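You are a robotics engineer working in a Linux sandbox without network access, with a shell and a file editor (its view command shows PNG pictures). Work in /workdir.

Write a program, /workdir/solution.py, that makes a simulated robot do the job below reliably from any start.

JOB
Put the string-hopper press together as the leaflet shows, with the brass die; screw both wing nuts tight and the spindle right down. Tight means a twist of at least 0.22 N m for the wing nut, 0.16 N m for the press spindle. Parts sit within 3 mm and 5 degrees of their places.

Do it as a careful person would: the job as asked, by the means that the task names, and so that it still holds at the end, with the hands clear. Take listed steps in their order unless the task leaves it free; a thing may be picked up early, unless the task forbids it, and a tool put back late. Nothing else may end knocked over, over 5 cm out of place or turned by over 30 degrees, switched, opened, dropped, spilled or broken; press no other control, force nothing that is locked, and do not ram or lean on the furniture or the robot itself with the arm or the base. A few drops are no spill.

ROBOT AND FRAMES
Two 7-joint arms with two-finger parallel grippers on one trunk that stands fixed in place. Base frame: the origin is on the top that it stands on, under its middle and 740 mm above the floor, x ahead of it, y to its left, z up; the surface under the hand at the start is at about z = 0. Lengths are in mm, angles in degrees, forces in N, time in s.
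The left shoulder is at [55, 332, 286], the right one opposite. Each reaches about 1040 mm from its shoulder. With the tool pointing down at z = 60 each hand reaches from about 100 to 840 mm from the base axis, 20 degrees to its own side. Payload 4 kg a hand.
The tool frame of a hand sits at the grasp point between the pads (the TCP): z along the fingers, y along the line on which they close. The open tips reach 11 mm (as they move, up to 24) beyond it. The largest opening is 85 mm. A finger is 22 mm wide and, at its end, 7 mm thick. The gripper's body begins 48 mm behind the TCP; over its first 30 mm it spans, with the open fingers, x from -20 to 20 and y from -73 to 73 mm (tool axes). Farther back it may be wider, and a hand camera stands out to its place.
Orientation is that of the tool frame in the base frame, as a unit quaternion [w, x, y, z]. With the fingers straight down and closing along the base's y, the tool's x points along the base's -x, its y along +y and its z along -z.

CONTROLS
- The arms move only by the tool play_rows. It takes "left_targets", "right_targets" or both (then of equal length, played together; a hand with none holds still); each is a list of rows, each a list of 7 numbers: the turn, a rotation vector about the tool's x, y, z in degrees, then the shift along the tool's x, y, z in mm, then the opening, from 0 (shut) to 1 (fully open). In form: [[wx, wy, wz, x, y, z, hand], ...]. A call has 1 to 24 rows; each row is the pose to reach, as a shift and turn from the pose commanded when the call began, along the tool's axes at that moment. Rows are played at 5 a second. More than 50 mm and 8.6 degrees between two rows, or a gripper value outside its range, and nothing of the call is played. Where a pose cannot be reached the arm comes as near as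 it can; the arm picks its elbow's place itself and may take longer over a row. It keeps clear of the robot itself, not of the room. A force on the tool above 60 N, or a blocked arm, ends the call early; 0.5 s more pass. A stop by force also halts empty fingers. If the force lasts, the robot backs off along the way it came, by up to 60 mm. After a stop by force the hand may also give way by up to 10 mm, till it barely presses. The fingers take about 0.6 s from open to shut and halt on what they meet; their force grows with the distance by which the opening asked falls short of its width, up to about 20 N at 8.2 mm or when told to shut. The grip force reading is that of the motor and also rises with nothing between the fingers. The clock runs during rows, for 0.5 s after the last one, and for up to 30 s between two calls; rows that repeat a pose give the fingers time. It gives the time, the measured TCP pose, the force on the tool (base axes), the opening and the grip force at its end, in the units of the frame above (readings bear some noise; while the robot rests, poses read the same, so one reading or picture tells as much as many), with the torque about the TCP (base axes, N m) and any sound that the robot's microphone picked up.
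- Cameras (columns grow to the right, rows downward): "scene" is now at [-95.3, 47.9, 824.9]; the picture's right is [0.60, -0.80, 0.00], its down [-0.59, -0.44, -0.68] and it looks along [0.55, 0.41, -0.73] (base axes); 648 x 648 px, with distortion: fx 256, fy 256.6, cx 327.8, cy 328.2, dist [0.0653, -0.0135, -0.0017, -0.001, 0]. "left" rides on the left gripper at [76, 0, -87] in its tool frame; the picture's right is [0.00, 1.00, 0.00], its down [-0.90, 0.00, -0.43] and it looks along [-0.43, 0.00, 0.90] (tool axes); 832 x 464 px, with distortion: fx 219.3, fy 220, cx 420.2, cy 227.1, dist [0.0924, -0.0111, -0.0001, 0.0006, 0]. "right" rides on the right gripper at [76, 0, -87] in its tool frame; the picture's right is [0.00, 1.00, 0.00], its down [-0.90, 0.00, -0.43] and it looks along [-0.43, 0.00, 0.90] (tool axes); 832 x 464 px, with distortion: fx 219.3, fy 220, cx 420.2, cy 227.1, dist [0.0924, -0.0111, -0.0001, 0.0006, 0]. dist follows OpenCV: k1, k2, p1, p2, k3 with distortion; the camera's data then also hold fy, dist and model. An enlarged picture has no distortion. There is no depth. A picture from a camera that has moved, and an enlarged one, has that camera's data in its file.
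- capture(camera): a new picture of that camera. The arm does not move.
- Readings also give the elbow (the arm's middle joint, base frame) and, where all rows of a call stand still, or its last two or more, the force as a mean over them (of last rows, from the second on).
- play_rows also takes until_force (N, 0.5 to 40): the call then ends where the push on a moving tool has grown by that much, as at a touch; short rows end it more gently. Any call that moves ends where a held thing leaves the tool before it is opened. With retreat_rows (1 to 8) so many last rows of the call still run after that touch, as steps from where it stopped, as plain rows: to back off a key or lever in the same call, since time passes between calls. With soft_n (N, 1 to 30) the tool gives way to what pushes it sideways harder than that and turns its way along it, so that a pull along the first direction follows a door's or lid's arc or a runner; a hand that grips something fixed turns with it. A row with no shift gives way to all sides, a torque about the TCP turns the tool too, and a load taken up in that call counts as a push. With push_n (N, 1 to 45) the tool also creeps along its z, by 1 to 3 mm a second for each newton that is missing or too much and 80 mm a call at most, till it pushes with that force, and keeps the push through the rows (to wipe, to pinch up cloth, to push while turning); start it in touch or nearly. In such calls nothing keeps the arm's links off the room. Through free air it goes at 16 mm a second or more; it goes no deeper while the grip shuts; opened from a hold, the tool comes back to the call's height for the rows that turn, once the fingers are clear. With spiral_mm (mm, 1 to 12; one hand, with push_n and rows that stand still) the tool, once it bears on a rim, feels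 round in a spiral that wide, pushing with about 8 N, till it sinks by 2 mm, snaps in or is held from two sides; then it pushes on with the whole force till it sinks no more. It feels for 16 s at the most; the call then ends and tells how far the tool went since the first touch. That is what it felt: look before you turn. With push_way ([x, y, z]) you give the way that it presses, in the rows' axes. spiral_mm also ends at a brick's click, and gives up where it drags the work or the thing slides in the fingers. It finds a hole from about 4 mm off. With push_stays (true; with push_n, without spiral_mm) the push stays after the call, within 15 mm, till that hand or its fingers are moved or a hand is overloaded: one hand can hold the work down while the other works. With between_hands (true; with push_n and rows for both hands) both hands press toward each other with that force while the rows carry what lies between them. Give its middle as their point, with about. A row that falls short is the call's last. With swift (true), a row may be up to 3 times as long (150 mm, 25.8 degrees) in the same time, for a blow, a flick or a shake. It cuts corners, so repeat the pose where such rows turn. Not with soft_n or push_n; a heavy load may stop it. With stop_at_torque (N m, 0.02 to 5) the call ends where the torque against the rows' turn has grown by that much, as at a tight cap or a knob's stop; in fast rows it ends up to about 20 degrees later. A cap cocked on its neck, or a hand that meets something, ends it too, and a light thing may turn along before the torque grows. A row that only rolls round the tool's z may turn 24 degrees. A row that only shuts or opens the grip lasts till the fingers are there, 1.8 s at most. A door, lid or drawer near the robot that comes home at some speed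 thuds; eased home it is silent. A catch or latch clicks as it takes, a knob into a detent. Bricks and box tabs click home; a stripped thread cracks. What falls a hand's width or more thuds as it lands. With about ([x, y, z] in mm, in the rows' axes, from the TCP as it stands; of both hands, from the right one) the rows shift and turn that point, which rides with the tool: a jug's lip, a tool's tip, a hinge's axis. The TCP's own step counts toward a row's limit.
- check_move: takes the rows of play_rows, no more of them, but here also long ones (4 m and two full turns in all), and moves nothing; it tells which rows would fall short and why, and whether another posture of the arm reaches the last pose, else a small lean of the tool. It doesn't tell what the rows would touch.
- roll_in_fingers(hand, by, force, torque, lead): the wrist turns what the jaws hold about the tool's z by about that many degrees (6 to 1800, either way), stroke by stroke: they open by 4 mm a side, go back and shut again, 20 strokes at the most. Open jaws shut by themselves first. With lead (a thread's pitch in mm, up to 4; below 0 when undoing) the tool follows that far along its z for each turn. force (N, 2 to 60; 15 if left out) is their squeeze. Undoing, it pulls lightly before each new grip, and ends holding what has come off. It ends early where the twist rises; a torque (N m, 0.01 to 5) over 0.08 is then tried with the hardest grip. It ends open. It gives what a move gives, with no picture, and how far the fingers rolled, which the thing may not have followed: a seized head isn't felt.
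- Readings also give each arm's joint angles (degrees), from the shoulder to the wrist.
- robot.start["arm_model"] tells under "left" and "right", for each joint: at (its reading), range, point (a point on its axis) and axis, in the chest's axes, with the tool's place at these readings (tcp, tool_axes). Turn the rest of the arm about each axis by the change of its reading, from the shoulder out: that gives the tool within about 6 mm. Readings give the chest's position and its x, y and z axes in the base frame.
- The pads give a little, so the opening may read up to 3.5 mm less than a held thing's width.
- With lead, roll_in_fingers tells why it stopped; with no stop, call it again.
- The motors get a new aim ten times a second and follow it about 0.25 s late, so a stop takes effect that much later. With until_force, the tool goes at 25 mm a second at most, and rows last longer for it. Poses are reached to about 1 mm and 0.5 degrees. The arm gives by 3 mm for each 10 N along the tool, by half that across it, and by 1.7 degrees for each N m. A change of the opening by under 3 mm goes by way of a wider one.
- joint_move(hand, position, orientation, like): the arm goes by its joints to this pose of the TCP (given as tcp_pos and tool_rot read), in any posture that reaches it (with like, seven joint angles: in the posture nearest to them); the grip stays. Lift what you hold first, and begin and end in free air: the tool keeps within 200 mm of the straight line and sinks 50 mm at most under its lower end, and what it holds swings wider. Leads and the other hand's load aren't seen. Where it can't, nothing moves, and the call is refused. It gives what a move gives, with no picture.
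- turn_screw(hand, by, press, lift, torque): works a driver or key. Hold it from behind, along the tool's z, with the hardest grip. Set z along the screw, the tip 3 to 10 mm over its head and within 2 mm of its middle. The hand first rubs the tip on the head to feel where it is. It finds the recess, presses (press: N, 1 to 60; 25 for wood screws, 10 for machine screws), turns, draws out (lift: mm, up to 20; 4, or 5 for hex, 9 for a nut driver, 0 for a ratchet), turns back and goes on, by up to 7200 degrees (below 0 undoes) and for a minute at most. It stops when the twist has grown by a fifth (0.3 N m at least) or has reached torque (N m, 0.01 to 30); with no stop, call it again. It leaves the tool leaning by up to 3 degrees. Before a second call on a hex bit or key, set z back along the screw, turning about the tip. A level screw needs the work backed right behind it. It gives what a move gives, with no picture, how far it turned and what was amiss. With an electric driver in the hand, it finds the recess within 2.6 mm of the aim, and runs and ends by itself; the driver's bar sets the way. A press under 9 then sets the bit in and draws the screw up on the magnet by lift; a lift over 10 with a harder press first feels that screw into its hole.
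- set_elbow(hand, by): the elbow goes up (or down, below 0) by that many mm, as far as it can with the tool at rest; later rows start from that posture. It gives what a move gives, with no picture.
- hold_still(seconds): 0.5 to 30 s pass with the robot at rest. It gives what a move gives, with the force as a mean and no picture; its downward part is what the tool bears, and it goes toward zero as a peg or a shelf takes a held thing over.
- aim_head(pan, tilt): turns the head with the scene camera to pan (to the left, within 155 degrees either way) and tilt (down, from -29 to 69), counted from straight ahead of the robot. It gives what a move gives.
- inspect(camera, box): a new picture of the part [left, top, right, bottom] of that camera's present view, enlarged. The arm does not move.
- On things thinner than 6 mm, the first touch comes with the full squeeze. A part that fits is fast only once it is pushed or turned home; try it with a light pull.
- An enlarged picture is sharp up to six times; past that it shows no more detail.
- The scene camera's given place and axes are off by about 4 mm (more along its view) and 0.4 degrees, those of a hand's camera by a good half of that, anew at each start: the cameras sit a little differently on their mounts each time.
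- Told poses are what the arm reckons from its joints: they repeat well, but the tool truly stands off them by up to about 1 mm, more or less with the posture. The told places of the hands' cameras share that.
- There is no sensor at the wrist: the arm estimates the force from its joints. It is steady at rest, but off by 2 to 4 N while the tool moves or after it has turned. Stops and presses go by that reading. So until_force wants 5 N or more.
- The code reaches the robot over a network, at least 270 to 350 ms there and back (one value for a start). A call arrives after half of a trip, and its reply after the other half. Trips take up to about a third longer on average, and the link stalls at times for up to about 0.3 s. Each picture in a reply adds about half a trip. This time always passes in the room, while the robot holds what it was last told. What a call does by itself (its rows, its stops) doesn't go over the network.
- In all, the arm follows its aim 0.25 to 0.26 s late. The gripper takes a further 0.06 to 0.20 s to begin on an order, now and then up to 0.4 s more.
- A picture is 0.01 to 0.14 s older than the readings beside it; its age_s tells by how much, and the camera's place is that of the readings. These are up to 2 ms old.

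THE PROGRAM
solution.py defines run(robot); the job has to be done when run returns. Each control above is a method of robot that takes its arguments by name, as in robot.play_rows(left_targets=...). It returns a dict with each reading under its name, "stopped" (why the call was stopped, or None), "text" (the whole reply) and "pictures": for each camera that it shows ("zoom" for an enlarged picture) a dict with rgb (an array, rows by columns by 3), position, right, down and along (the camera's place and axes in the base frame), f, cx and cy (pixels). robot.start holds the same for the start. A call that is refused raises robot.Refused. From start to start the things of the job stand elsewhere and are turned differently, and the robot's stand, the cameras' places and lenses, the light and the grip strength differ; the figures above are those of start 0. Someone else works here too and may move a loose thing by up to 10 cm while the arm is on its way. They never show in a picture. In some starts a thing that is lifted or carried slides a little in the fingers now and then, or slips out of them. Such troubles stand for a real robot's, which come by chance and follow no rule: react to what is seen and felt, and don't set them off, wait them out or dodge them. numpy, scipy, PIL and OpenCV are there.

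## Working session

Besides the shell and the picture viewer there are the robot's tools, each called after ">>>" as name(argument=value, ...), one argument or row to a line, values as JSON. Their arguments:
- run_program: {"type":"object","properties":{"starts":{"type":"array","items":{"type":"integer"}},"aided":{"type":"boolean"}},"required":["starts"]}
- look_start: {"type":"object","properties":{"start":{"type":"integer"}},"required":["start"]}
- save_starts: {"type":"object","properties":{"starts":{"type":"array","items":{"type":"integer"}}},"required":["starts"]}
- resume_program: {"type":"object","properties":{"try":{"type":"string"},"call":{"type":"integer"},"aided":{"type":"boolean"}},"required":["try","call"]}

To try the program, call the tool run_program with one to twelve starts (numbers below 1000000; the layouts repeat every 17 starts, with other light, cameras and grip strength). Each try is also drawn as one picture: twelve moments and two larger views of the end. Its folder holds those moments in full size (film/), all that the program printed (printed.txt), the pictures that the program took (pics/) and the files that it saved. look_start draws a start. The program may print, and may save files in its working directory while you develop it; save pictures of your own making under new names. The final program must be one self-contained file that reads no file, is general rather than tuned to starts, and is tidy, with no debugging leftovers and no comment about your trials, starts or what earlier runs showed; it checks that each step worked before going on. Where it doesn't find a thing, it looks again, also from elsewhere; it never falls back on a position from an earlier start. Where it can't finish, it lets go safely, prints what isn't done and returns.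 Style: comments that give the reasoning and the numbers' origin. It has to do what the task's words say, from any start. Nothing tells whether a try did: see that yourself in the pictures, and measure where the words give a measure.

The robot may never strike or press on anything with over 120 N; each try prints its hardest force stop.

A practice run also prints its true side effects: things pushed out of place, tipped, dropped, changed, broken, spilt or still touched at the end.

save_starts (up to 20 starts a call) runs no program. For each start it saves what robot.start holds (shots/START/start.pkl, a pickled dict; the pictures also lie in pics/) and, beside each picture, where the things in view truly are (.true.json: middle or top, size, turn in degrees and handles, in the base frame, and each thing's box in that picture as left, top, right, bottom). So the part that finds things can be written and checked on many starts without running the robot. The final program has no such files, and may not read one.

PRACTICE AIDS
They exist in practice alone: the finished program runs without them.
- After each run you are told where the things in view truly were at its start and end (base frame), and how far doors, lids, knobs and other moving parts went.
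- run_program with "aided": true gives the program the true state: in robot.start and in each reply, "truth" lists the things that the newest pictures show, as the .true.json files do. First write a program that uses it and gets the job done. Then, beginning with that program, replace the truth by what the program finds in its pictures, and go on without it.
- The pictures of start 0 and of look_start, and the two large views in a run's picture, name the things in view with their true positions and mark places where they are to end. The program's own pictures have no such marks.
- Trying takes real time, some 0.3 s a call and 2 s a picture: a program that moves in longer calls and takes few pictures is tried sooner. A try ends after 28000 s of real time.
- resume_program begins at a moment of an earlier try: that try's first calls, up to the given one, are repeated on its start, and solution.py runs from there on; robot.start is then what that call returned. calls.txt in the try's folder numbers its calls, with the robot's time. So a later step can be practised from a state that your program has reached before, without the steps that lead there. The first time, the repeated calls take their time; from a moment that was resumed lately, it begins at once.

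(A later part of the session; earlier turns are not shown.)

```bash
cd /workdir; cat src/h_things.py src/i_room.py src/j_plan.py
```

```text
# ---------------------------------------------------------------------------------------------
# The things of the job: how each can lie, how it can be held and where it goes.
# ---------------------------------------------------------------------------------------------

Grasp = namedtuple("Grasp", "pose width cost")  # the tool's pose in the frame of the part
FINGER_PLAY = 14.0  # how much wider than a part the fingers are as they come and go
HEADINGS = np.array([turn(z=angle) for angle in range(0, 360, 15)])
MAKESHIFT = 8.0  # the cost of a grasp in which a part may turn any way as the fingers close


def crossings(points, boxes, direction, margins=0.0):
    """Where the line through each point enters and leaves each box grown by the margin."""
    direction = np.where(np.abs(direction) < 1e-6, 1e-6, direction)
    middle = (boxes.mean(1) - points[:, None]) / direction
    half = (np.ptp(boxes, axis=1) / 2 + np.reshape(margins, (-1, 1, 1))) / np.abs(direction)
    return (middle - half).max(2), (middle + half).min(2)


def grasps_from(shape, frame, width, cost=0.0):
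    """Grasps that close along the frame's y and reach down its z as far as its origin, with the
    tool leaning by any angle at which the hand stays off the shape; the straight one first."""
    for lean in sorted(range(-90, 91, 15), key=abs):
        # The frame's z crosses the pads 7 mm behind their tips, toward their lower corner.
        pose = (turn(y=lean) @ turn(x=180)
                @ shift(-np.clip(lean / 6, -5, 5), 0, 7 - tips_ahead(width)))
        pose = frame @ shift(z=-apply(pose, corners_of(hand_boxes(width)[0]))[:, 2].min()) @ pose
        points = apply(inverse(pose), shape.points)
        enter, leave = crossings(points, hand_boxes(width + 1), Z)
        if not np.any((enter < leave) & (leave > -1) & (enter < 20)):
            yield Grasp(pose, width, cost)
            if not np.allclose(frame[:2, 2:], 0):  # else the part's symmetry gives this one
                yield Grasp(pose @ turn(z=180), width, cost)


def resting(shape, orientation):
    """The pose in which the shape, turned like this, touches the table under the origin."""
    x, y, _ = apply(orientation, shape.middle)
    return shift(-x, -y, -shape.foot(orientation)) @ orientation


def pinch_of_lying(shape, orientation, point, cost):
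    """The pinch, for grasps_from, that reaches down to the table at a point of the lying shape."""
    rest = resting(shape, orientation)
    points, x = apply(rest, shape.points), apply(rest, point)[0]
    across = points[np.abs(points[:, 0] - x) < 11, 1]
    return inverse(rest) @ shift(x, (across.min() + across.max()) / 2), np.ptp(across), cost


def makeshift_grasps(part):
    """Grasps from all sides of a part as it lies, good only for getting it out of a corner."""
    shape = part.shape
    ends = spread_out(shape.points, int(shape.radius / 16))[:3].reshape(-1, 3)
    pinches = [pinch_of_lying(shape, turned @ part.pose, point, MAKESHIFT)
               for point in (shape.middle, *(0.6 * ends + 0.4 * shape.middle)) for turned in HEADINGS]
    widest = max(44, min(width for _, width, _ in pinches) + 8)
    return [grasp for pinch in pinches if pinch[1] < widest for grasp in grasps_from(shape, *pinch)]


class Thing:
    """rests: the ways it can lie, the usual one first; it may be set down in the first `steady`
    of them. pinches: frames and widths for grasps_from. seat: its place in the stand's frame.
    Counted up from there, entry is the height at which it meets the press, guided that from which
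    on it may be let go, and loose that at which it stays until it is screwed on by its pitch.
    least_match: from which match of its edges on a sighting is believed."""

    def __init__(self, shape, rests, pinches=(), seat=np.eye(4), entry=0.0, guided=0.0, loose=0.0,
                 pitch=0.0, steady=None, least_match=0.55):
        self.shape, self.name, self.least_match = shape, shape.name, least_match
        self.rests = [resting(shape, orientation) for orientation in rests]
        self.steady_rests = self.rests[:steady]
        self.grasps = [grasp for pinch in pinches for grasp in grasps_from(shape, *pinch)]
        self.symmetries = np.array([turn(z=angle) for angle in range(0, 360, shape.period or 15)])
        self.seat, self.entry, self.guided, self.loose, self.pitch = seat, entry, guided, loose, pitch
        self.pose = None  # where it is taken to be
        self.found = False  # whether a picture has confirmed that
        self.mounted = False


def things_in_order():
    """The stand, then the parts in the order of the leaflet."""
    upright, sideways, upside_down = np.eye(4), turn(y=90), turn(y=180)
    # A fallen nut lies on its body, mostly with one wing down, or on the tops of both wings.
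    fallen_nut = [*(turn(x=90) @ turn(z=roll) for roll in (22, 0, -22)), turn(x=121)]
    # The first pinch of each part ends just above what the part goes into; those off its middle
    # or on a slim spot cost extra. Steel on the grey table shows fainter edges than the rest.
    return [
        Thing(STAND, [upright], least_match=0.42),
        Thing(DIE, [upright, sideways, upside_down],
              [(shift(z=7), 58), (shift(z=14) @ upside_down, 58)], shift(z=66), entry=6),
        Thing(BARREL, [upright, sideways, upside_down],
              [(shift(z=28), 51), (shift(z=28) @ upside_down, 51)], shift(z=69), entry=13),
        Thing(PISTON, [upright, turn(y=100), upside_down],
              [(shift(z=58), 24), (shift(z=24), 24), (shift(z=15) @ upside_down, 44)],
              shift(z=69), entry=56, steady=2),
        Thing(BRIDGE, [upright, sideways, turn(x=90), upside_down],
              [(shift(z=2), 26), (shift(z=14) @ upside_down, 26),
               (shift(16, 0, 2), 26, 3),
               *((shift(26, 0, 8) @ turn(x=side) @ shift(z=-8), 16, 3) for side in (90, -90))],
              BRIDGE_SEAT, entry=25),
        *(Thing(NUT, [upright, *fallen_nut],
                [*((shift(z=1.5) @ turn(z=askew), 19, abs(askew) / 24) for askew in (0, 24, -24)),
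                 (shift(z=12) @ turn(z=90), 41.5, 3),
                 *(pinch_of_lying(NUT, turn(z=90) @ way, 19 * Z, 3) for way in fallen_nut)],
                side @ shift(STUD, 0, 185), entry=9, guided=7.5, loose=7.5, pitch=1.25)
          for side in BOTH_SIDES),
        Thing(SPINDLE, [turn(x=lean) for lean in (95.6, 75, 60, 45, 30, 0)],
              [(shift(z=75), 18), (shift(z=14) @ turn(z=90), 13.4),
               *((shift(end, 0, 81) @ turn(x=90) @ shift(z=-7), 18, 3) for end in (21, -21))],
              shift(z=143), entry=48, guided=36, loose=11, pitch=1.75, steady=1, least_match=0.42)]


# ---------------------------------------------------------------------------------------------
# The room: what is in the way.
# ---------------------------------------------------------------------------------------------


def edge_points(view, others):
    """Where the view's edges are in space, from their shift in views taken a little aside."""
    grey, *other_greys = (each.tones().mean(2) for each in (view, *others))
    slopes = (np.int16(125 * cv2.Sobel(grey, -1, *order)) for order in ((1, 0), (0, 1)))
    edges = cv2.Canny(*slopes, 800 * FAINT_EDGE, 1400 * FAINT_EDGE, L2gradient=True)
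    pixels = np.float32(np.argwhere(edges & view.usable)[:, ::-1])
    pixels = pixels[view.rays(pixels)[:, 2] < -0.45]
    rays = view.rays(pixels) / -view.rays(pixels)[:, 2:]
    patch = np.float32([*itertools.product((-2, 0, 2), repeat=2), *itertools.product((-1, 1), repeat=2)])

    def pattern(image, middles):
        values = sampled(image, np.float32(middles) + patch[:, None])
        return values - values.mean(0)

    mine = pattern(grey, pixels)
    nearness = np.linspace(1 / 3000, 1 / 140, 100)  # under a pixel from one depth to the next
    misfit, in_sight = np.zeros((2, len(nearness), len(pixels)), np.float32)
    for other, other_grey in zip(others, other_greys):
        for k, near in enumerate(nearness):
            there = other.pixels(view.eye + rays / near)
            theirs, shown = pattern(other_grey, there), sampled(other.usable, there) == 255
            difference = np.sum((mine - theirs) ** 2, 0) / np.sum(mine ** 2 + theirs ** 2, 0)
            misfit[k] += np.where(shown, difference, 0.1) / len(others)
            in_sight[k] += shown
    best, each = misfit[1:-1].argmin(0) + 1, np.arange(len(pixels))
    before, least, after = (misfit[best + step, each] for step in (-1, 0, 1))
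    rival = np.where(np.abs(np.arange(len(nearness))[:, None] - best) > 3, misfit, 9).min(0)
    sure = (in_sight[best, each] == len(others)) & (least < 0.1) & (rival > 2 * least + 0.02)
    best = best + 0.5 * (before - after) / np.maximum(before + after - 2 * least, 1e-6)
    return (view.eye + rays / np.interp(best, range(len(nearness)), nearness)[:, None])[sure]


def in_crowd(points, crowd, count, mm):
    """Whether each point has so many of the crowd that near; false matches come alone."""
    return KDTree(crowd).query(points, count)[0][:, -1] < mm


def lift_needed(pose, boxes, obstacles, margin=0.0, may_pass_under=False):
    """By how much boxes at this pose would have to rise to be clear above the table and the
    obstacles: rows of x, y, z, a margin of their own, and how far they reach down."""
    corners = np.vstack(apply(pose, corners_of(boxes)))
    low, high = corners.min(0), corners.max(0) + [0, 0, np.inf]
    beyond = np.maximum(low - obstacles[:, :3], obstacles[:, :3] - high).max(1)
    near = obstacles[beyond < obstacles[:, 3] + margin]
    enter, leave = crossings(apply(inverse(pose), near[:, :3]), boxes, pose[2, :3], near[:, 3] + margin)
    met = (enter < leave) & ((leave > -near[:, 4:]) | (not may_pass_under))
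    return np.max(-enter[met], initial=max(0.0, margin - 1.5 - low[2]))


def as_obstacles(points, margin, depth=0.0):
    return np.column_stack([points, *np.broadcast_arrays(margin, depth, points[:, 0])[:2]])


def hand_room(width):
    """The hand's boxes, with some air round all but the pads."""
    boxes = hand_boxes(width)
    boxes[2:] += [[-2.5], [2.5]]
    return boxes


class Room:
    """The things of the job by their shapes, all else by points on it."""

    def __init__(self, things, shoulders):
        self.things, self.shoulders = things, np.array(shoulders)
        self.clutter = np.zeros((0, 3))
        self.table = None  # the borders of a piece of the plane that surely is table
        # The arms stand on columns, which no hand gets over.
        self.columns = as_obstacles(np.vstack(self.shoulders[:, None] + along_circle(52, 200, 8)[:, :3]), 0, 500)

    def add_clutter(self, points):
        points = points[points[:, 2] > 12]  # lower ones may be print or shadows on the table
        points = points[length(points[:, None, :2] - self.shoulders[:, :2]).min(1) > 75]
        points = points[in_crowd(points, points, 6, 10)]
        points = points[np.argsort(-points[:, 2])]  # of each patch of 5 mm, the highest is kept
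        self.clutter = points[np.unique(points[:, :2] // 5, axis=0, return_index=True)[1]]
        near = self.clutter[length(self.clutter - place_of(self.things[0].pose)) < 500]
        on_table = [self.columns[:, :3], near[in_crowd(near, near, 20, 20)]]
        for thing in self.things:
            if thing.found:
                self.place(thing, thing.pose)
                on_table.append(apply(thing.pose, thing.shape.points))
        self.table = ConvexHull(np.vstack(on_table)[:, :2]).equations

    def place(self, thing, pose):
        """Notes where a thing is. Its shape takes the place of the points on it and of strays."""
        thing.pose, thing.found = pose, True
        gaps = thing.shape.distance(apply(inverse(pose), self.clutter))
        self.clutter = self.clutter[(gaps > 14) & ((gaps > 60) | in_crowd(self.clutter, self.clutter[gaps > 14], 10, 20))]
        for part in self.things:
            if part.mounted:
                part.pose = self.things[0].pose @ part.seat

    def shape_and_others(self, thing):
        """What to look for, and the shapes and poses of what may cover it."""
        bridged = thing.shape is STAND and any(p.mounted and p.shape is BRIDGE for p in self.things)
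        others = [(other.shape, other.pose) for other in self.things if other.found and other is not thing
                  and not (bridged and other.shape is BRIDGE)]
        return STAND_AND_BRIDGE if bridged else thing.shape, others

    def obstacles(self, but):
        # High points are on sheets that show few of them, and are given a wider berth.
        rows = [as_obstacles(self.clutter, 3 + self.clutter[:, 2] / 15, self.clutter[:, 2])]
        for thing in self.things:
            if thing.pose is not None and thing is not but:
                margin = 0.3 if thing.mounted or thing.shape is STAND else 2.0
                rows.append(as_obstacles(apply(thing.pose, thing.shape.points), margin))
        return np.vstack(rows)

    def free_spots(self, thing, shoulder):
        """A few places on the table that are roomy and handy for that shoulder's arm."""
        line = np.arange(-360, 361, 20)
        spots = np.stack(np.meshgrid(line, line), -1).reshape(-1, 2) + self.things[0].pose[:2, 3]
        spots = spots[np.abs(length(spots - shoulder[:2]) - 450) < 160]  # for an upright tool
        inside = -(spots @ self.table[:, :2].T + self.table[:, 2]).max(1)
        taken = KDTree(np.vstack([self.obstacles(thing), self.columns])[:, :2])
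        free = np.minimum(taken.query(spots)[0], 2 * inside) - thing.shape.radius
        worth = np.minimum(free, 60) - length(spots - thing.pose[:2, 3]) / 10
        poses = np.reshape([shift(*spots[i]) for i in np.argsort(-worth) if free[i] > 5], (-1, 4, 4))
        return poses[list(itertools.islice(distinct(thing.shape, poses, 90), 4))]


# ---------------------------------------------------------------------------------------------
# Planning: which arm, which grasp, which way through the air.
# ---------------------------------------------------------------------------------------------

HOVER, NEAR = 100.0, 45.0  # how far back from a grasp the hand stops to look
REGRASP = 5.0  # the cost of setting a part down to take it anew
CLOSE_SHAVE = 10.0  # that of a grasp that leaves no air round the hand, and half of the fingers' play

Move = namedtuple("Move", "arm grasp start goal to_press")  # start and goal: poses of the tool


def effort(arm, poses):
    """About 1 for a tool that leans by 30 degrees; infinite for a pose out of reach."""
    lean = np.degrees(np.arccos(np.clip(-poses[..., 2, 2], -1, 1)))
    one_finger_lower = np.abs(poses[..., 2, 1])
    return (np.maximum(arm.strain(poses), arm.strain(poses @ shift(z=-HOVER))) + arm.parked
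            + np.where(lean < 95, lean / 40 + (lean / 60) ** 2, np.inf) + 4 * one_finger_lower)


def crampedness(pose, width, obstacles):
    """0 for a grasp with room to spare; infinite if the hand can't get there or away."""
    pose = shift(z=1.5) @ pose  # the pads may end that near above what the part stands on

    def blocked(play, margin):
        fingers, rest = np.split(hand_room(width + play), [4])
        beside = max(margin, 0)  # the fingers get their margin at their sides only
        return any(lift_needed(shift(z=up) @ pose @ shift(z=-back), boxes, obstacles, air, back < HOVER)
                   for back in (0, 15, 30, 50, 75, HOVER)
                   for boxes, up, air in ((fingers, 2 * beside, beside), (rest, 0, margin)))

    if blocked(0, 0) or blocked(FINGER_PLAY, 0):
        return np.inf if blocked(FINGER_PLAY / 2, -2) else CLOSE_SHAVE
    return next((cost for margin, cost in ((8, 0), (5, 0.6), (2, 1.2)) if not blocked(FINGER_PLAY, margin)), 2)


def easiest_chain(costs):
    """The cheapest way from the first station to the last, as pairs of hold and station, and its
    cost. costs: for each hold, those of taking or leaving the part at each station."""
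    from_hold = costs[:, -1]
    for _ in range(3):
        from_station = REGRASP + (costs + from_hold[:, None]).min(0)
        from_station[[0, -1]] = np.inf, 0
        from_hold = (costs + from_station).min(1)
    chain, station = [], 0
    while not chain or 0 < from_station[station] < np.inf:
        hold = (costs[:, station] + from_hold).argmin()
        chain += [(hold, station), (hold, station := (costs[hold] + from_station).argmin())]
    return chain, (costs[:, 0] + from_hold).min()


class Planner:
    def __init__(self, arms, room):
        self.arms, self.room, self.stand = arms, room, room.things[0]

    def stroke_start(self, arm, part, height):
        """A screw's pose from which half a turn keeps the wrist in the middle of its range."""
        axis = place_of(self.stand.pose @ part.seat)
        return shift(*axis + height * Z) @ turn(z=heading(axis - arm.shoulder) + 90)

    def screwing_arm(self, part):
        return min(self.arms, key=lambda arm: effort(
            arm, self.stroke_start(arm, part, 0) @ part.grasps[0].pose) + arm.parked)

    def stations(self, part):
        """Where the part is, where it could be set down, and its place on the press; each with
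        all the poses that come to the same."""
        spots = [spot for arm in self.arms for spot in self.room.free_spots(part, arm.shoulder)]
        ways = [pose @ np.array(BOTH_SIDES) for rest in part.steady_rests for pose in HEADINGS @ rest]
        if not part.shape.period:
            ways[:len(HEADINGS)] = [part.rests[0] @ part.symmetries]
        on_press = self.stand.pose @ part.seat @ shift(z=part.guided)
        return [part.pose @ part.symmetries, *(spot @ way for spot in spots for way in ways),
                on_press @ (HEADINGS if part.pitch else part.symmetries)]

    def next_move(self, part, held=None, more_grasps=()):
        """The first of the moves that take the part onto the press most easily. There are several
        if it has to be set down and taken anew. held: the arm and the grasp that have it now."""
        holds = [held] * bool(held) + list(itertools.product(self.arms, [*part.grasps, *more_grasps]))
        stations = self.stations(part)
        poses, ends = np.vstack(stations), np.cumsum([0, *map(len, stations)])
        costs = np.array([self.rough_costs(part, *hold, poses, ends[-2]) for hold in holds])
        tested = np.zeros(costs.shape, int)
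        if held:
            costs[:, :ends[1]], costs[0, 0], tested[0, 0] = np.inf, 0, 2
        obstacles = np.vstack([self.room.obstacles(part), self.room.columns])
        # The slow tests, for room and then by asking the robot, are made only on what is in the lead.
        while True:
            chain, total = easiest_chain(np.minimum.reduceat(costs, ends[:-1], axis=1))
            if total == np.inf and not held and not more_grasps:
                return self.next_move(part, more_grasps=makeshift_grasps(part))
            if total == np.inf:
                raise Trouble("the hands find no way to move it")
            links = [(hold, ends[k] + costs[hold, ends[k]:ends[k + 1]].argmin()) for hold, k in chain]
            link = min(links[-1:] + links, key=tested.__getitem__)
            arm, grasp = holds[link[0]]
            tool = poses[link[1]] @ grasp.pose
            if tested[link] == 2:
                arm, grasp = holds[links[0][0]]
                return Move(arm, grasp, *(poses[i] @ grasp.pose for _, i in links[:2]),
                            links[1][1] >= ends[-2])
            if tested[link] == 0:
                costs[link] += crampedness(tool, grasp.width, obstacles)
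            elif arm.refuses(tool):
                costs[link] = np.inf
            tested[link] += 1

    @staticmethod
    def rough_costs(part, arm, grasp, poses, first_on_press):
        tools = poses @ grasp.pose
        lowest = (tools[:, 2, :3] @ np.vstack(corners_of(hand_room(grasp.width))).T).min(1)
        costs = np.where(lowest + tools[:, 2, 3] < -3, np.inf, effort(arm, tools) + grasp.cost / 2)
        if grasp.cost == MAKESHIFT:
            level = poses[:, 2, :3] @ part.pose[2, :3]
            costs[level < level[len(part.symmetries):first_on_press].max() - 0.01] = np.inf
            costs[first_on_press:] = np.inf
        elif part.shape is NUT:
            # A nut gets half a turn before it is let go, so the tool has to be on its axis and
            # the wrist wound back.
            wound_back = np.abs(arm.postures(tools[first_on_press:])[:, 5] + 90) < 8
            fit = wound_back & within(grasp.pose, part.grasps[0].pose, 5, 10)
            costs[first_on_press:] += np.where(fit, 0, np.inf)
        return costs

    def way(self, arm, goal, bodies, but, floor):
        """Poses that lead up, across and down to the goal, no higher than need be. bodies: boxes
        that ride with the tool, each with its pose in the tool frame. floor: their least height."""
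        poses, obstacles = arm.between(arm.pose, goal), self.room.obstacles(but)
        out = poses[:, :2, 3] - arm.shoulder[:2]
        # This far from its column, the hand may turn freely even with the bridge in it.
        poses[:, :2, 3] += unit(out) * np.maximum(180 - length(out), 0)[:, None]
        poses[:, 2, 3] = min(arm.pose[2, 3], goal[2, 3])
        lifts = np.array([max(max(lift_needed(pose @ frame, boxes, obstacles, 18),
                                  floor - apply(pose @ frame, corners_of(boxes))[..., 2].min())
                              for frame, boxes in bodies) for pose in poses])
        rising, falling = np.maximum.accumulate(lifts), np.maximum.accumulate(lifts[::-1])[::-1]
        # Each height is reached a step early and kept a step longer, so that no corner is cut.
        poses[:, 2, 3] += np.minimum([*rising[1:], rising[-1]], [falling[0], *falling[:-1]])
        return [*poses, goal]
```

```bash
cd /workdir; cat src/a_geometry.py src/c_parts.py dev/harness.py; cat dev/ed.py lg.sh
```

```text
import itertools
from collections import namedtuple
from copy import copy
from functools import cache, cached_property

import cv2
import numpy as np
from scipy.spatial import ConvexHull, KDTree
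from scipy.spatial.transform import Rotation

# ---------------------------------------------------------------------------------------------
# Poses: 4 x 4 matrices. Lengths in mm, angles in degrees.
# ---------------------------------------------------------------------------------------------

X, Y, Z = np.eye(3)


def shift(x=0.0, y=0.0, z=0.0):
    pose = np.eye(4)
    pose[:3, 3] = x, y, z
    return pose


def turn(x=0.0, y=0.0, z=0.0):
    """The pose that turns by this rotation vector."""
    pose = np.eye(4)
    pose[:3, :3] = cv2.Rodrigues(np.radians([x, y, z]))[0]
    return pose


def turn_of(pose):
    """The rotation vector of a pose, or of each in a stack of poses."""
    return np.degrees(Rotation.from_matrix(pose[..., :3, :3]).as_rotvec())


def inverse(pose):
    return np.linalg.inv(pose)


def place_of(pose):
    return pose[..., :3, 3]


def apply(pose, points):
    return np.asarray(points, float) @ pose[:3, :3].T + pose[:3, 3]


def length(vectors):
    return np.linalg.norm(vectors, axis=-1)


def unit(vectors):
    return vectors / np.maximum(length(vectors), 1e-9)[..., None]


def heading(vector):
    return np.degrees(np.arctan2(vector[1], vector[0]))


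def wrapped(angle, period=360.0):
    return (angle + period / 2) % period - period / 2


def angle_between(a, b):
    return np.degrees(np.arccos(np.clip(unit(a) @ unit(b), -1, 1)))


def turned_about(point, rotation, pose):
    """The pose after a turn (in base axes) about a point."""
    return shift(*point) @ rotation @ shift(*-np.asarray(point)) @ pose


def within(a, b, mm, degrees):
    miss = inverse(a) @ b
    return length(place_of(miss)) <= mm and length(turn_of(miss)) <= degrees


# ---------------------------------------------------------------------------------------------
# The press and the gripper, as measured in enlarged pictures. z runs up from each part's foot.
# ---------------------------------------------------------------------------------------------

STUD = 72.0  # from the middle of the press to each stud
PLATE_TOP = 13.5
BOTH_SIDES = (np.eye(4), turn(z=180))

STAND = Shape("stand", [
    Slab("red", rectangle(-100, 100, -70, 70, 25), 0, PLATE_TOP),
    Turned("red", [(22, 58), (36, 58), (36, 72), (31.6, 72), (29.6, 70), (29.6, 66), (22, 66)]),
    *(solid for side in BOTH_SIDES for solid in (
        Slab("red", rectangle(34, 64, -10, 10), 59, 65, side),
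        Turned("red", [(0, 13), (13.5, 13), (11, 66.5), (9.5, 68), (0, 68)], side @ shift(STUD)),
        Turned("steel", [(0, 67), (7.5, 67), (7.5, 169), (4, 169), (4, 192.3), (3, 194), (0, 194)],
               side @ shift(STUD))))])
DIE = Shape("brass die", [
    Turned("brass", [(0, 0), (27.8, 0), (29, 1.2), (29, 16), (27.35, 16), (26.1, 14.85),
                     (26.1, 3), (0, 3)])], period=0)
BARREL = Shape("barrel", [
    Turned("brass", [(22.6, 0), (25.5, 0), (25.5, 56), (23.8, 56), (22.6, 54.9)])], period=0)
PISTON = Shape("piston", [
    Turned("wood", [(0, 0), (20.5, 0), (22, 1.5), (22, 14), (20, 16), (12, 16), (12, 70), (0, 70)]),
    Turned("brass", [(0, 70), (12, 70), (12, 71), (11, 72), (0, 72)])], period=0)
BRIDGE = Shape("bridge", [
    Slab("red", rectangle(-86, 86, -13, 13), 0, 16),
    Turned("brass", [(7.4, 15.9), (12.5, 15.9), (12.5, 22), (9.2, 22), (7.4, 20.2)]),
    *(Turned("red", [(0, 0), (4.6, 0), (4.6, 16), (0, 16)], side @ shift(STUD))  # the holes' rims
      for side in BOTH_SIDES)])
BRIDGE_SEAT = shift(z=169)
STAND_AND_BRIDGE = Shape("stand", STAND.solids + [moved(s, BRIDGE_SEAT) for s in BRIDGE.solids])
NUT = Shape("wing nut", [
    Turned("brass", [(4.3, 0), (9.5, 0), (9.5, 12), (4.3, 12)]),
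    *(Slab("brass", rectangle(-5.1, 5.1, -10.5, 10.5, 4.8), -1.95, 1.95,
           side @ shift(13.85, 0, 14.45) @ turn(y=18) @ turn(x=90)) for side in BOTH_SIDES)])
SPINDLE = Shape("spindle", [
    Turned("steel", [(0, 0), (4.4, 0), (6.7, 3), (6.7, 48), (12, 48), (12, 53.4), (7, 53.4),
                     (7, 81), (0, 81)]),
    Turned("wood", [(0, -45), (7, -45), (9, -43), (9, 43), (7, 45), (0, 45)],
           shift(z=81) @ turn(y=90))], step=3.0)

# The fully open pads, each a rubber face on a plate, in the tool frame.
PAD_OUTLINE = rectangle(-11, 11, -26, 11.5)[:2] + rectangle(-11, 11, -26, 11.5, 4.7)[12:]
OPEN_PADS = Shape("pads", [Slab("black", PAD_OUTLINE, inner, outer, side @ turn(x=90))
                           for side in BOTH_SIDES for inner, outer in ((42.7, 44.25), (44.25, 49.3))])


def tips_ahead(width):
    """How far the finger tips reach beyond the TCP: the fingers swing on links of 57 mm."""
    return np.sqrt(57.15 ** 2 - (width / 2 - 5.4) ** 2) - 31.9


def hand_boxes(width):
    """Boxes round the hand (lowest and highest corner, tool frame). The two pads come first;
    the first ten boxes are those in front of the hand's camera."""
    y, tip = width / 2, tips_ahead(width)
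    finger = [((-11, y, tip - 37.5), (11, y + 7, tip)),
              ((-8, y + 7, tip - 42), (8, y + 14, tip - 6)),
              ((-19.5, min(y + 2, y / 3 + 7), -53), (19.5, y + 13, tip - 38.5)),
              ((-14, y, -53), (14, max(y + 32, y / 2 + 50), tip - 44.5))]
    fingers = [np.sort(np.array(box) * [1, side, 1], axis=0) for box in finger for side in (1, -1)]
    links_palm_and_wrist = [((-x, -y, back), (x, y, front)) for x, y, back, front in (
        (14, max(66, y + 32), -89, -53), (20, 42, -98, -53), (15, 20, -53, -46),
        (37.5, 14, -360, -97), (28, 28, -360, -97), (14, 37.5, -360, -97))]
    cameras = [((-54, -16, -119), (-28, 16, -80)), ((36, -14, -125), (62, 14, -99)),
               ((61, -14, -114), (96, 14, -80)), ((36, -46, -166), (73, 46, -127))]
    return np.array(fingers + links_palm_and_wrist + cameras)


def corners_of(boxes):
    highest = np.array(list(itertools.product((False, True), repeat=3)))
    return np.where(highest, boxes[..., 1:, :], boxes[..., :1, :])




# ======== development harness (not part of the final program) ========
import os, pickle, time, traceback, builtins, resource
np.set_printoptions(precision=1, suppress=True, linewidth=220)
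class _D: n=0; t=0; depth=0; pic=0; truth={}; log=None; job=None; notes=[]; last=None; view=None; fits=[]; frames=[]
def _log(*a):
    builtins.print(f"{_D.n:4d} {_D.t:6.1f} " + "  "*_D.depth + " ".join(map(str,a)), file=_D.log, flush=True)
def print(*a):
    _log('PRINT',*a); _D.notes.append(f"[{_D.n}] "+" ".join(map(str,a)).replace('; trying again',''))
def _ps(p):
    return 'None' if p is None else f"{place_of(p)} h{heading(p[:,0]):.1f} l{angle_between(p[:3,2],Z):.1f}"
class _Robot:
    def __init__(s,r): s.r=r; s.start=r.start; s.Refused=r.Refused
    def __reduce__(s): return (str,('robot',))
    def __getattr__(s,name):
        f=getattr(s.r,name)
        def call(**k):
            _D.n+=1
            r=f(**k); _D.t=r.get('time',_D.t)
            if r.get('truth') is not None: _D.truth=r['truth']
            for c in (r.get('pictures') or {}).values(): _D.last=c
            if name=='check_move' and 'fall short' in r['text']: _log('refused',r['text'][:260].replace('\n',' '))
            if name in('play_rows','hold_still') and _D.job:
                h=_D.job.arm.side; g=lambda x:np.array(r[h+'_'+x])
                extra=[l[:110] for l in r['text'].split('\n') if l and not l.startswith(('left_','right_','time','chest','head')) and 'joints allow' not in l]
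                _log('.',name[:4],g('tcp_pos'),'F',g('ft_force'),'T',np.array2string(g('torque'),precision=2),'w',g('width'),'q',g('joint angles').round().astype(int),*extra)
            return r
        return call
_TN={'stand':'press stand','brass die':'brass die','barrel':'press barrel','piston':'wooden piston','bridge':'press bridge','wing nut':'wing nut','spindle':'press spindle'}
def _vs(shape,pose):
    ts=[t for t in _D.truth if t['name']==_TN.get(shape.name)]
    if not ts: return ''
    m=apply(pose,shape.middle); t=min(ts,key=lambda t:length(m-t['centre']))
    return f"| true {np.array(t['centre'])} y{t['yaw']} t{t['tilt']} err {m-t['centre']}"
def _save(tag,pairs):
    v=_D.view; im=v.rgb.copy()
    for sh,pose in pairs:
        e,_=visible_edges(sh,pose,v,[])
        for p in v.pixels(apply(pose,e[:,:3])): cv2.circle(im,(int(p[0]*8),int(p[1]*8)),8,(0,255,255),-1,cv2.LINE_AA,3)
    _keep(('overlay',_D.n,tag,cv2.imencode('.jpg',im[...,::-1],[1,85])[1]))
def _keep(x):
    with open('log.pkl','ab') as f: pickle.dump(x,f)
_view_of=HandCamera.view_of
def _vo(s,picture):
    _D.view=v=_view_of(s,picture); _D.fits=[]
    _keep(('view',_D.n,{**{k:x for k,x in picture.items() if k!='rgb'},'jpg':cv2.imencode('.jpg',picture['rgb'][...,::-1],[1,97,cv2.IMWRITE_JPEG_SAMPLING_FACTOR,cv2.IMWRITE_JPEG_SAMPLING_FACTOR_444])[1]},v.pose,v.pose@inverse(s.mount),s.arm.width,_D.truth,_state(_D.job,False)))
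    return v
HandCamera.view_of=_vo
_fitted=fitted
def fitted(shape,*a,**k):
    f=_fitted(shape,*a,**k); _D.fits.append((shape,f))
    if shape is OPEN_PADS: _log('pads',place_of(f.pose),turn_of(f.pose),round(f.match,2))
    return f
def _wrap(cls,name,before=None,after=None):
    if not hasattr(cls,name): return
    f=getattr(cls,name)
    def g(s,*a,**k):
        if before: _log(name,before(s,*a,**k))
        _D.depth+=1; r=None
        try:
            r=f(s,*a,**k); return r
        finally:
            _D.depth-=1
            if after:
                try: _log(name,'->',after(s,r,*a,**k))
                except Exception as e: _log(name,'-> ?',repr(e))
    setattr(cls,name,g)
def _best(shape,tag):
    fs=sorted([f for s,f in _D.fits if s.name==shape.name],key=lambda f:-f.proof)
    _save(tag,[(shape,f.pose) for f in fs[:1]])
    return (f"{_ps(fs[0].pose)} m{fs[0].match:.2f} s{fs[0].seen:.2f} p{fs[0].proof:.0f} n{len(fs)} "+_vs(shape,fs[0].pose)) if fs else 'no fits'
_nm=lambda s,t=None,*a,**k:getattr(t,'name',getattr(t,'side',''))
for _n in ('search','insert','put','screw_down','start_thread','recover','let_go','change_to','finish'): _wrap(Job,_n,_nm)
_wrap(Job,'pick',lambda s,t,g,p:f"{t.name} w{g.width} {_ps(p)}")
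_wrap(Job,'recognise',None,lambda s,r,t,*a,**k:f"{t.name} {r} "+(_ps(t.pose)+' best ' if r else '')+_best(t.shape,f'{t.name} {r}'))
_wrap(Job,'measure_stand',None,lambda s,r,*a,**k:_best(STAND,'stand'))
_wrap(Job,'measure_grasp',lambda s,*a,**k:setattr(_D,'g',s.grasp.pose),lambda s,r,*a,**k:f"moved {place_of(_D.g@inverse(s.grasp.pose))} {turn_of(_D.g@inverse(s.grasp.pose))} "+_best(s.held.shape,'held'))
_wrap(Job,'stroke',None,lambda s,r,*a,**k:f'{a[1:]} {r[0]:.0f} {r[1]}')
_wrap(Job,'twist_on_opening',None,lambda s,r,*a,**k:r)
_wrap(Planner,'next_move',None,lambda s,r,*a,**k:f"{r.arm.side} w{r.grasp.width} c{r.grasp.cost} {_ps(r.start)} => {_ps(r.goal)} {r.to_press}")
def _state(j,full=True):
    if j is None: return None
    d=dict(things=[{k:v for k,v in vars(t).items() if k in('pose','found','mounted','seat')} for t in j.things],held=j.things.index(j.held) if j.held else None,grasp=tuple(j.grasp) if j.grasp else None)
    if full: d.update(picked_at=j.picked_at,room={k:v for k,v in vars(j.room).items() if k!='things'},arm=j.arms.index(j.arm),
        arms=[{k:v for k,v in vars(a).items() if k!='robot'} for a in j.arms],cams=[{k:v for k,v in vars(j.cameras[a]).items() if k not in('robot','arm')} for a in j.arms])
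    return d
def _restore(j,robot,things,d):
    j.robot,j.things,j.stand=robot,things,things[0]
    for t,x in zip(things,d['things']): vars(t).update(x)
    def mk(cls,x,**k): o=cls.__new__(cls); vars(o).update(x,**k); return o
    j.arms=[mk(Arm,x,robot=robot) for x in d['arms']]; j.arm=j.arms[d['arm']]
    j.cameras={a:mk(HandCamera,x,robot=robot,arm=a) for a,x in zip(j.arms,d['cams'])}
    j.room=mk(Room,d['room'],things=things); j.planner=Planner(j.arms,j.room)
    j.picked_at=d.get('picked_at'); j.held=None if d['held'] is None else things[d['held']]; j.grasp=Grasp(*d['grasp']) if d['grasp'] else None
def _check(s,t,*a,**k):
    _keep(('state',_D.n,_state(s))); return f'{t.name} checkpoint {_D.n}'
for _n in ('mount','put','screw_down'): _wrap(Job,_n,_check)
_init=Job.__init__; _run=run
def run(robot):
    _D.log=open('log.txt','w'); t0=time.process_time()
    def init(s,r,things):
        if RESUME:
            with open(f'/workdir/runs/{RESUME[0]}/log.pkl','rb') as f:
                while True:
                    x=pickle.load(f)
                    if x[0]=='state' and x[1]==RESUME[1]: break
            _restore(s,r,things,x[2]); _D.n=RESUME[1]; s.survey=lambda:None
            m=s.mount; s.mount=lambda p:None if p.mounted else m(p)
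        else: _init(s,r,things)
        _D.job=s
        if UNTIL:
            m2=s.mount; s.mount=lambda p:None if things.index(p)>UNTIL else m2(p)
    Job.__init__=init
    try: _run(_Robot(robot))
    except Exception: _log(traceback.format_exc()); _D.notes.append(traceback.format_exc()[-500:])
    builtins.print(' | '.join(_D.notes)[-900:],f'cpu {time.process_time()-t0:.0f} mem {resource.getrusage(0).ru_maxrss//1024}')
def sub(f,a,b):
    import glob
    f=glob.glob('/workdir/src/'+f+'_*.py')[0] if len(f)==1 else f
    s=open(f).read(); assert s.count(a)==1,(f,a,s.count(a)); open(f,'w').write(s.replace(a,b))
def span(f,a,b,new):
    import glob
    f=glob.glob('/workdir/src/'+f+'_*.py')[0] if len(f)==1 else f
    s=open(f).read(); assert s.count(a)==1,(f,a,s.count(a)); i=s.index(a); j=s.index(b,i+1) if b else len(s)
    open(f,'w').write(s[:i]+new+s[j:])
#!/bin/bash
# lg.sh run from to [all]
awk -v a=$2 -v b=$3 '$1>=a && $1<=b' /workdir/runs/$1/log.txt | { if [ -z "$4" ]; then grep -v ' \. \(play\|hold\)'; else cat; fi; } | grep -v 'measure_grasp None\|let_go $' | sed 's/  */ /g; s/\[ /[/g; s/ \]/]/g; s/ best .* m0/ m0/' | cut -c1-230
```

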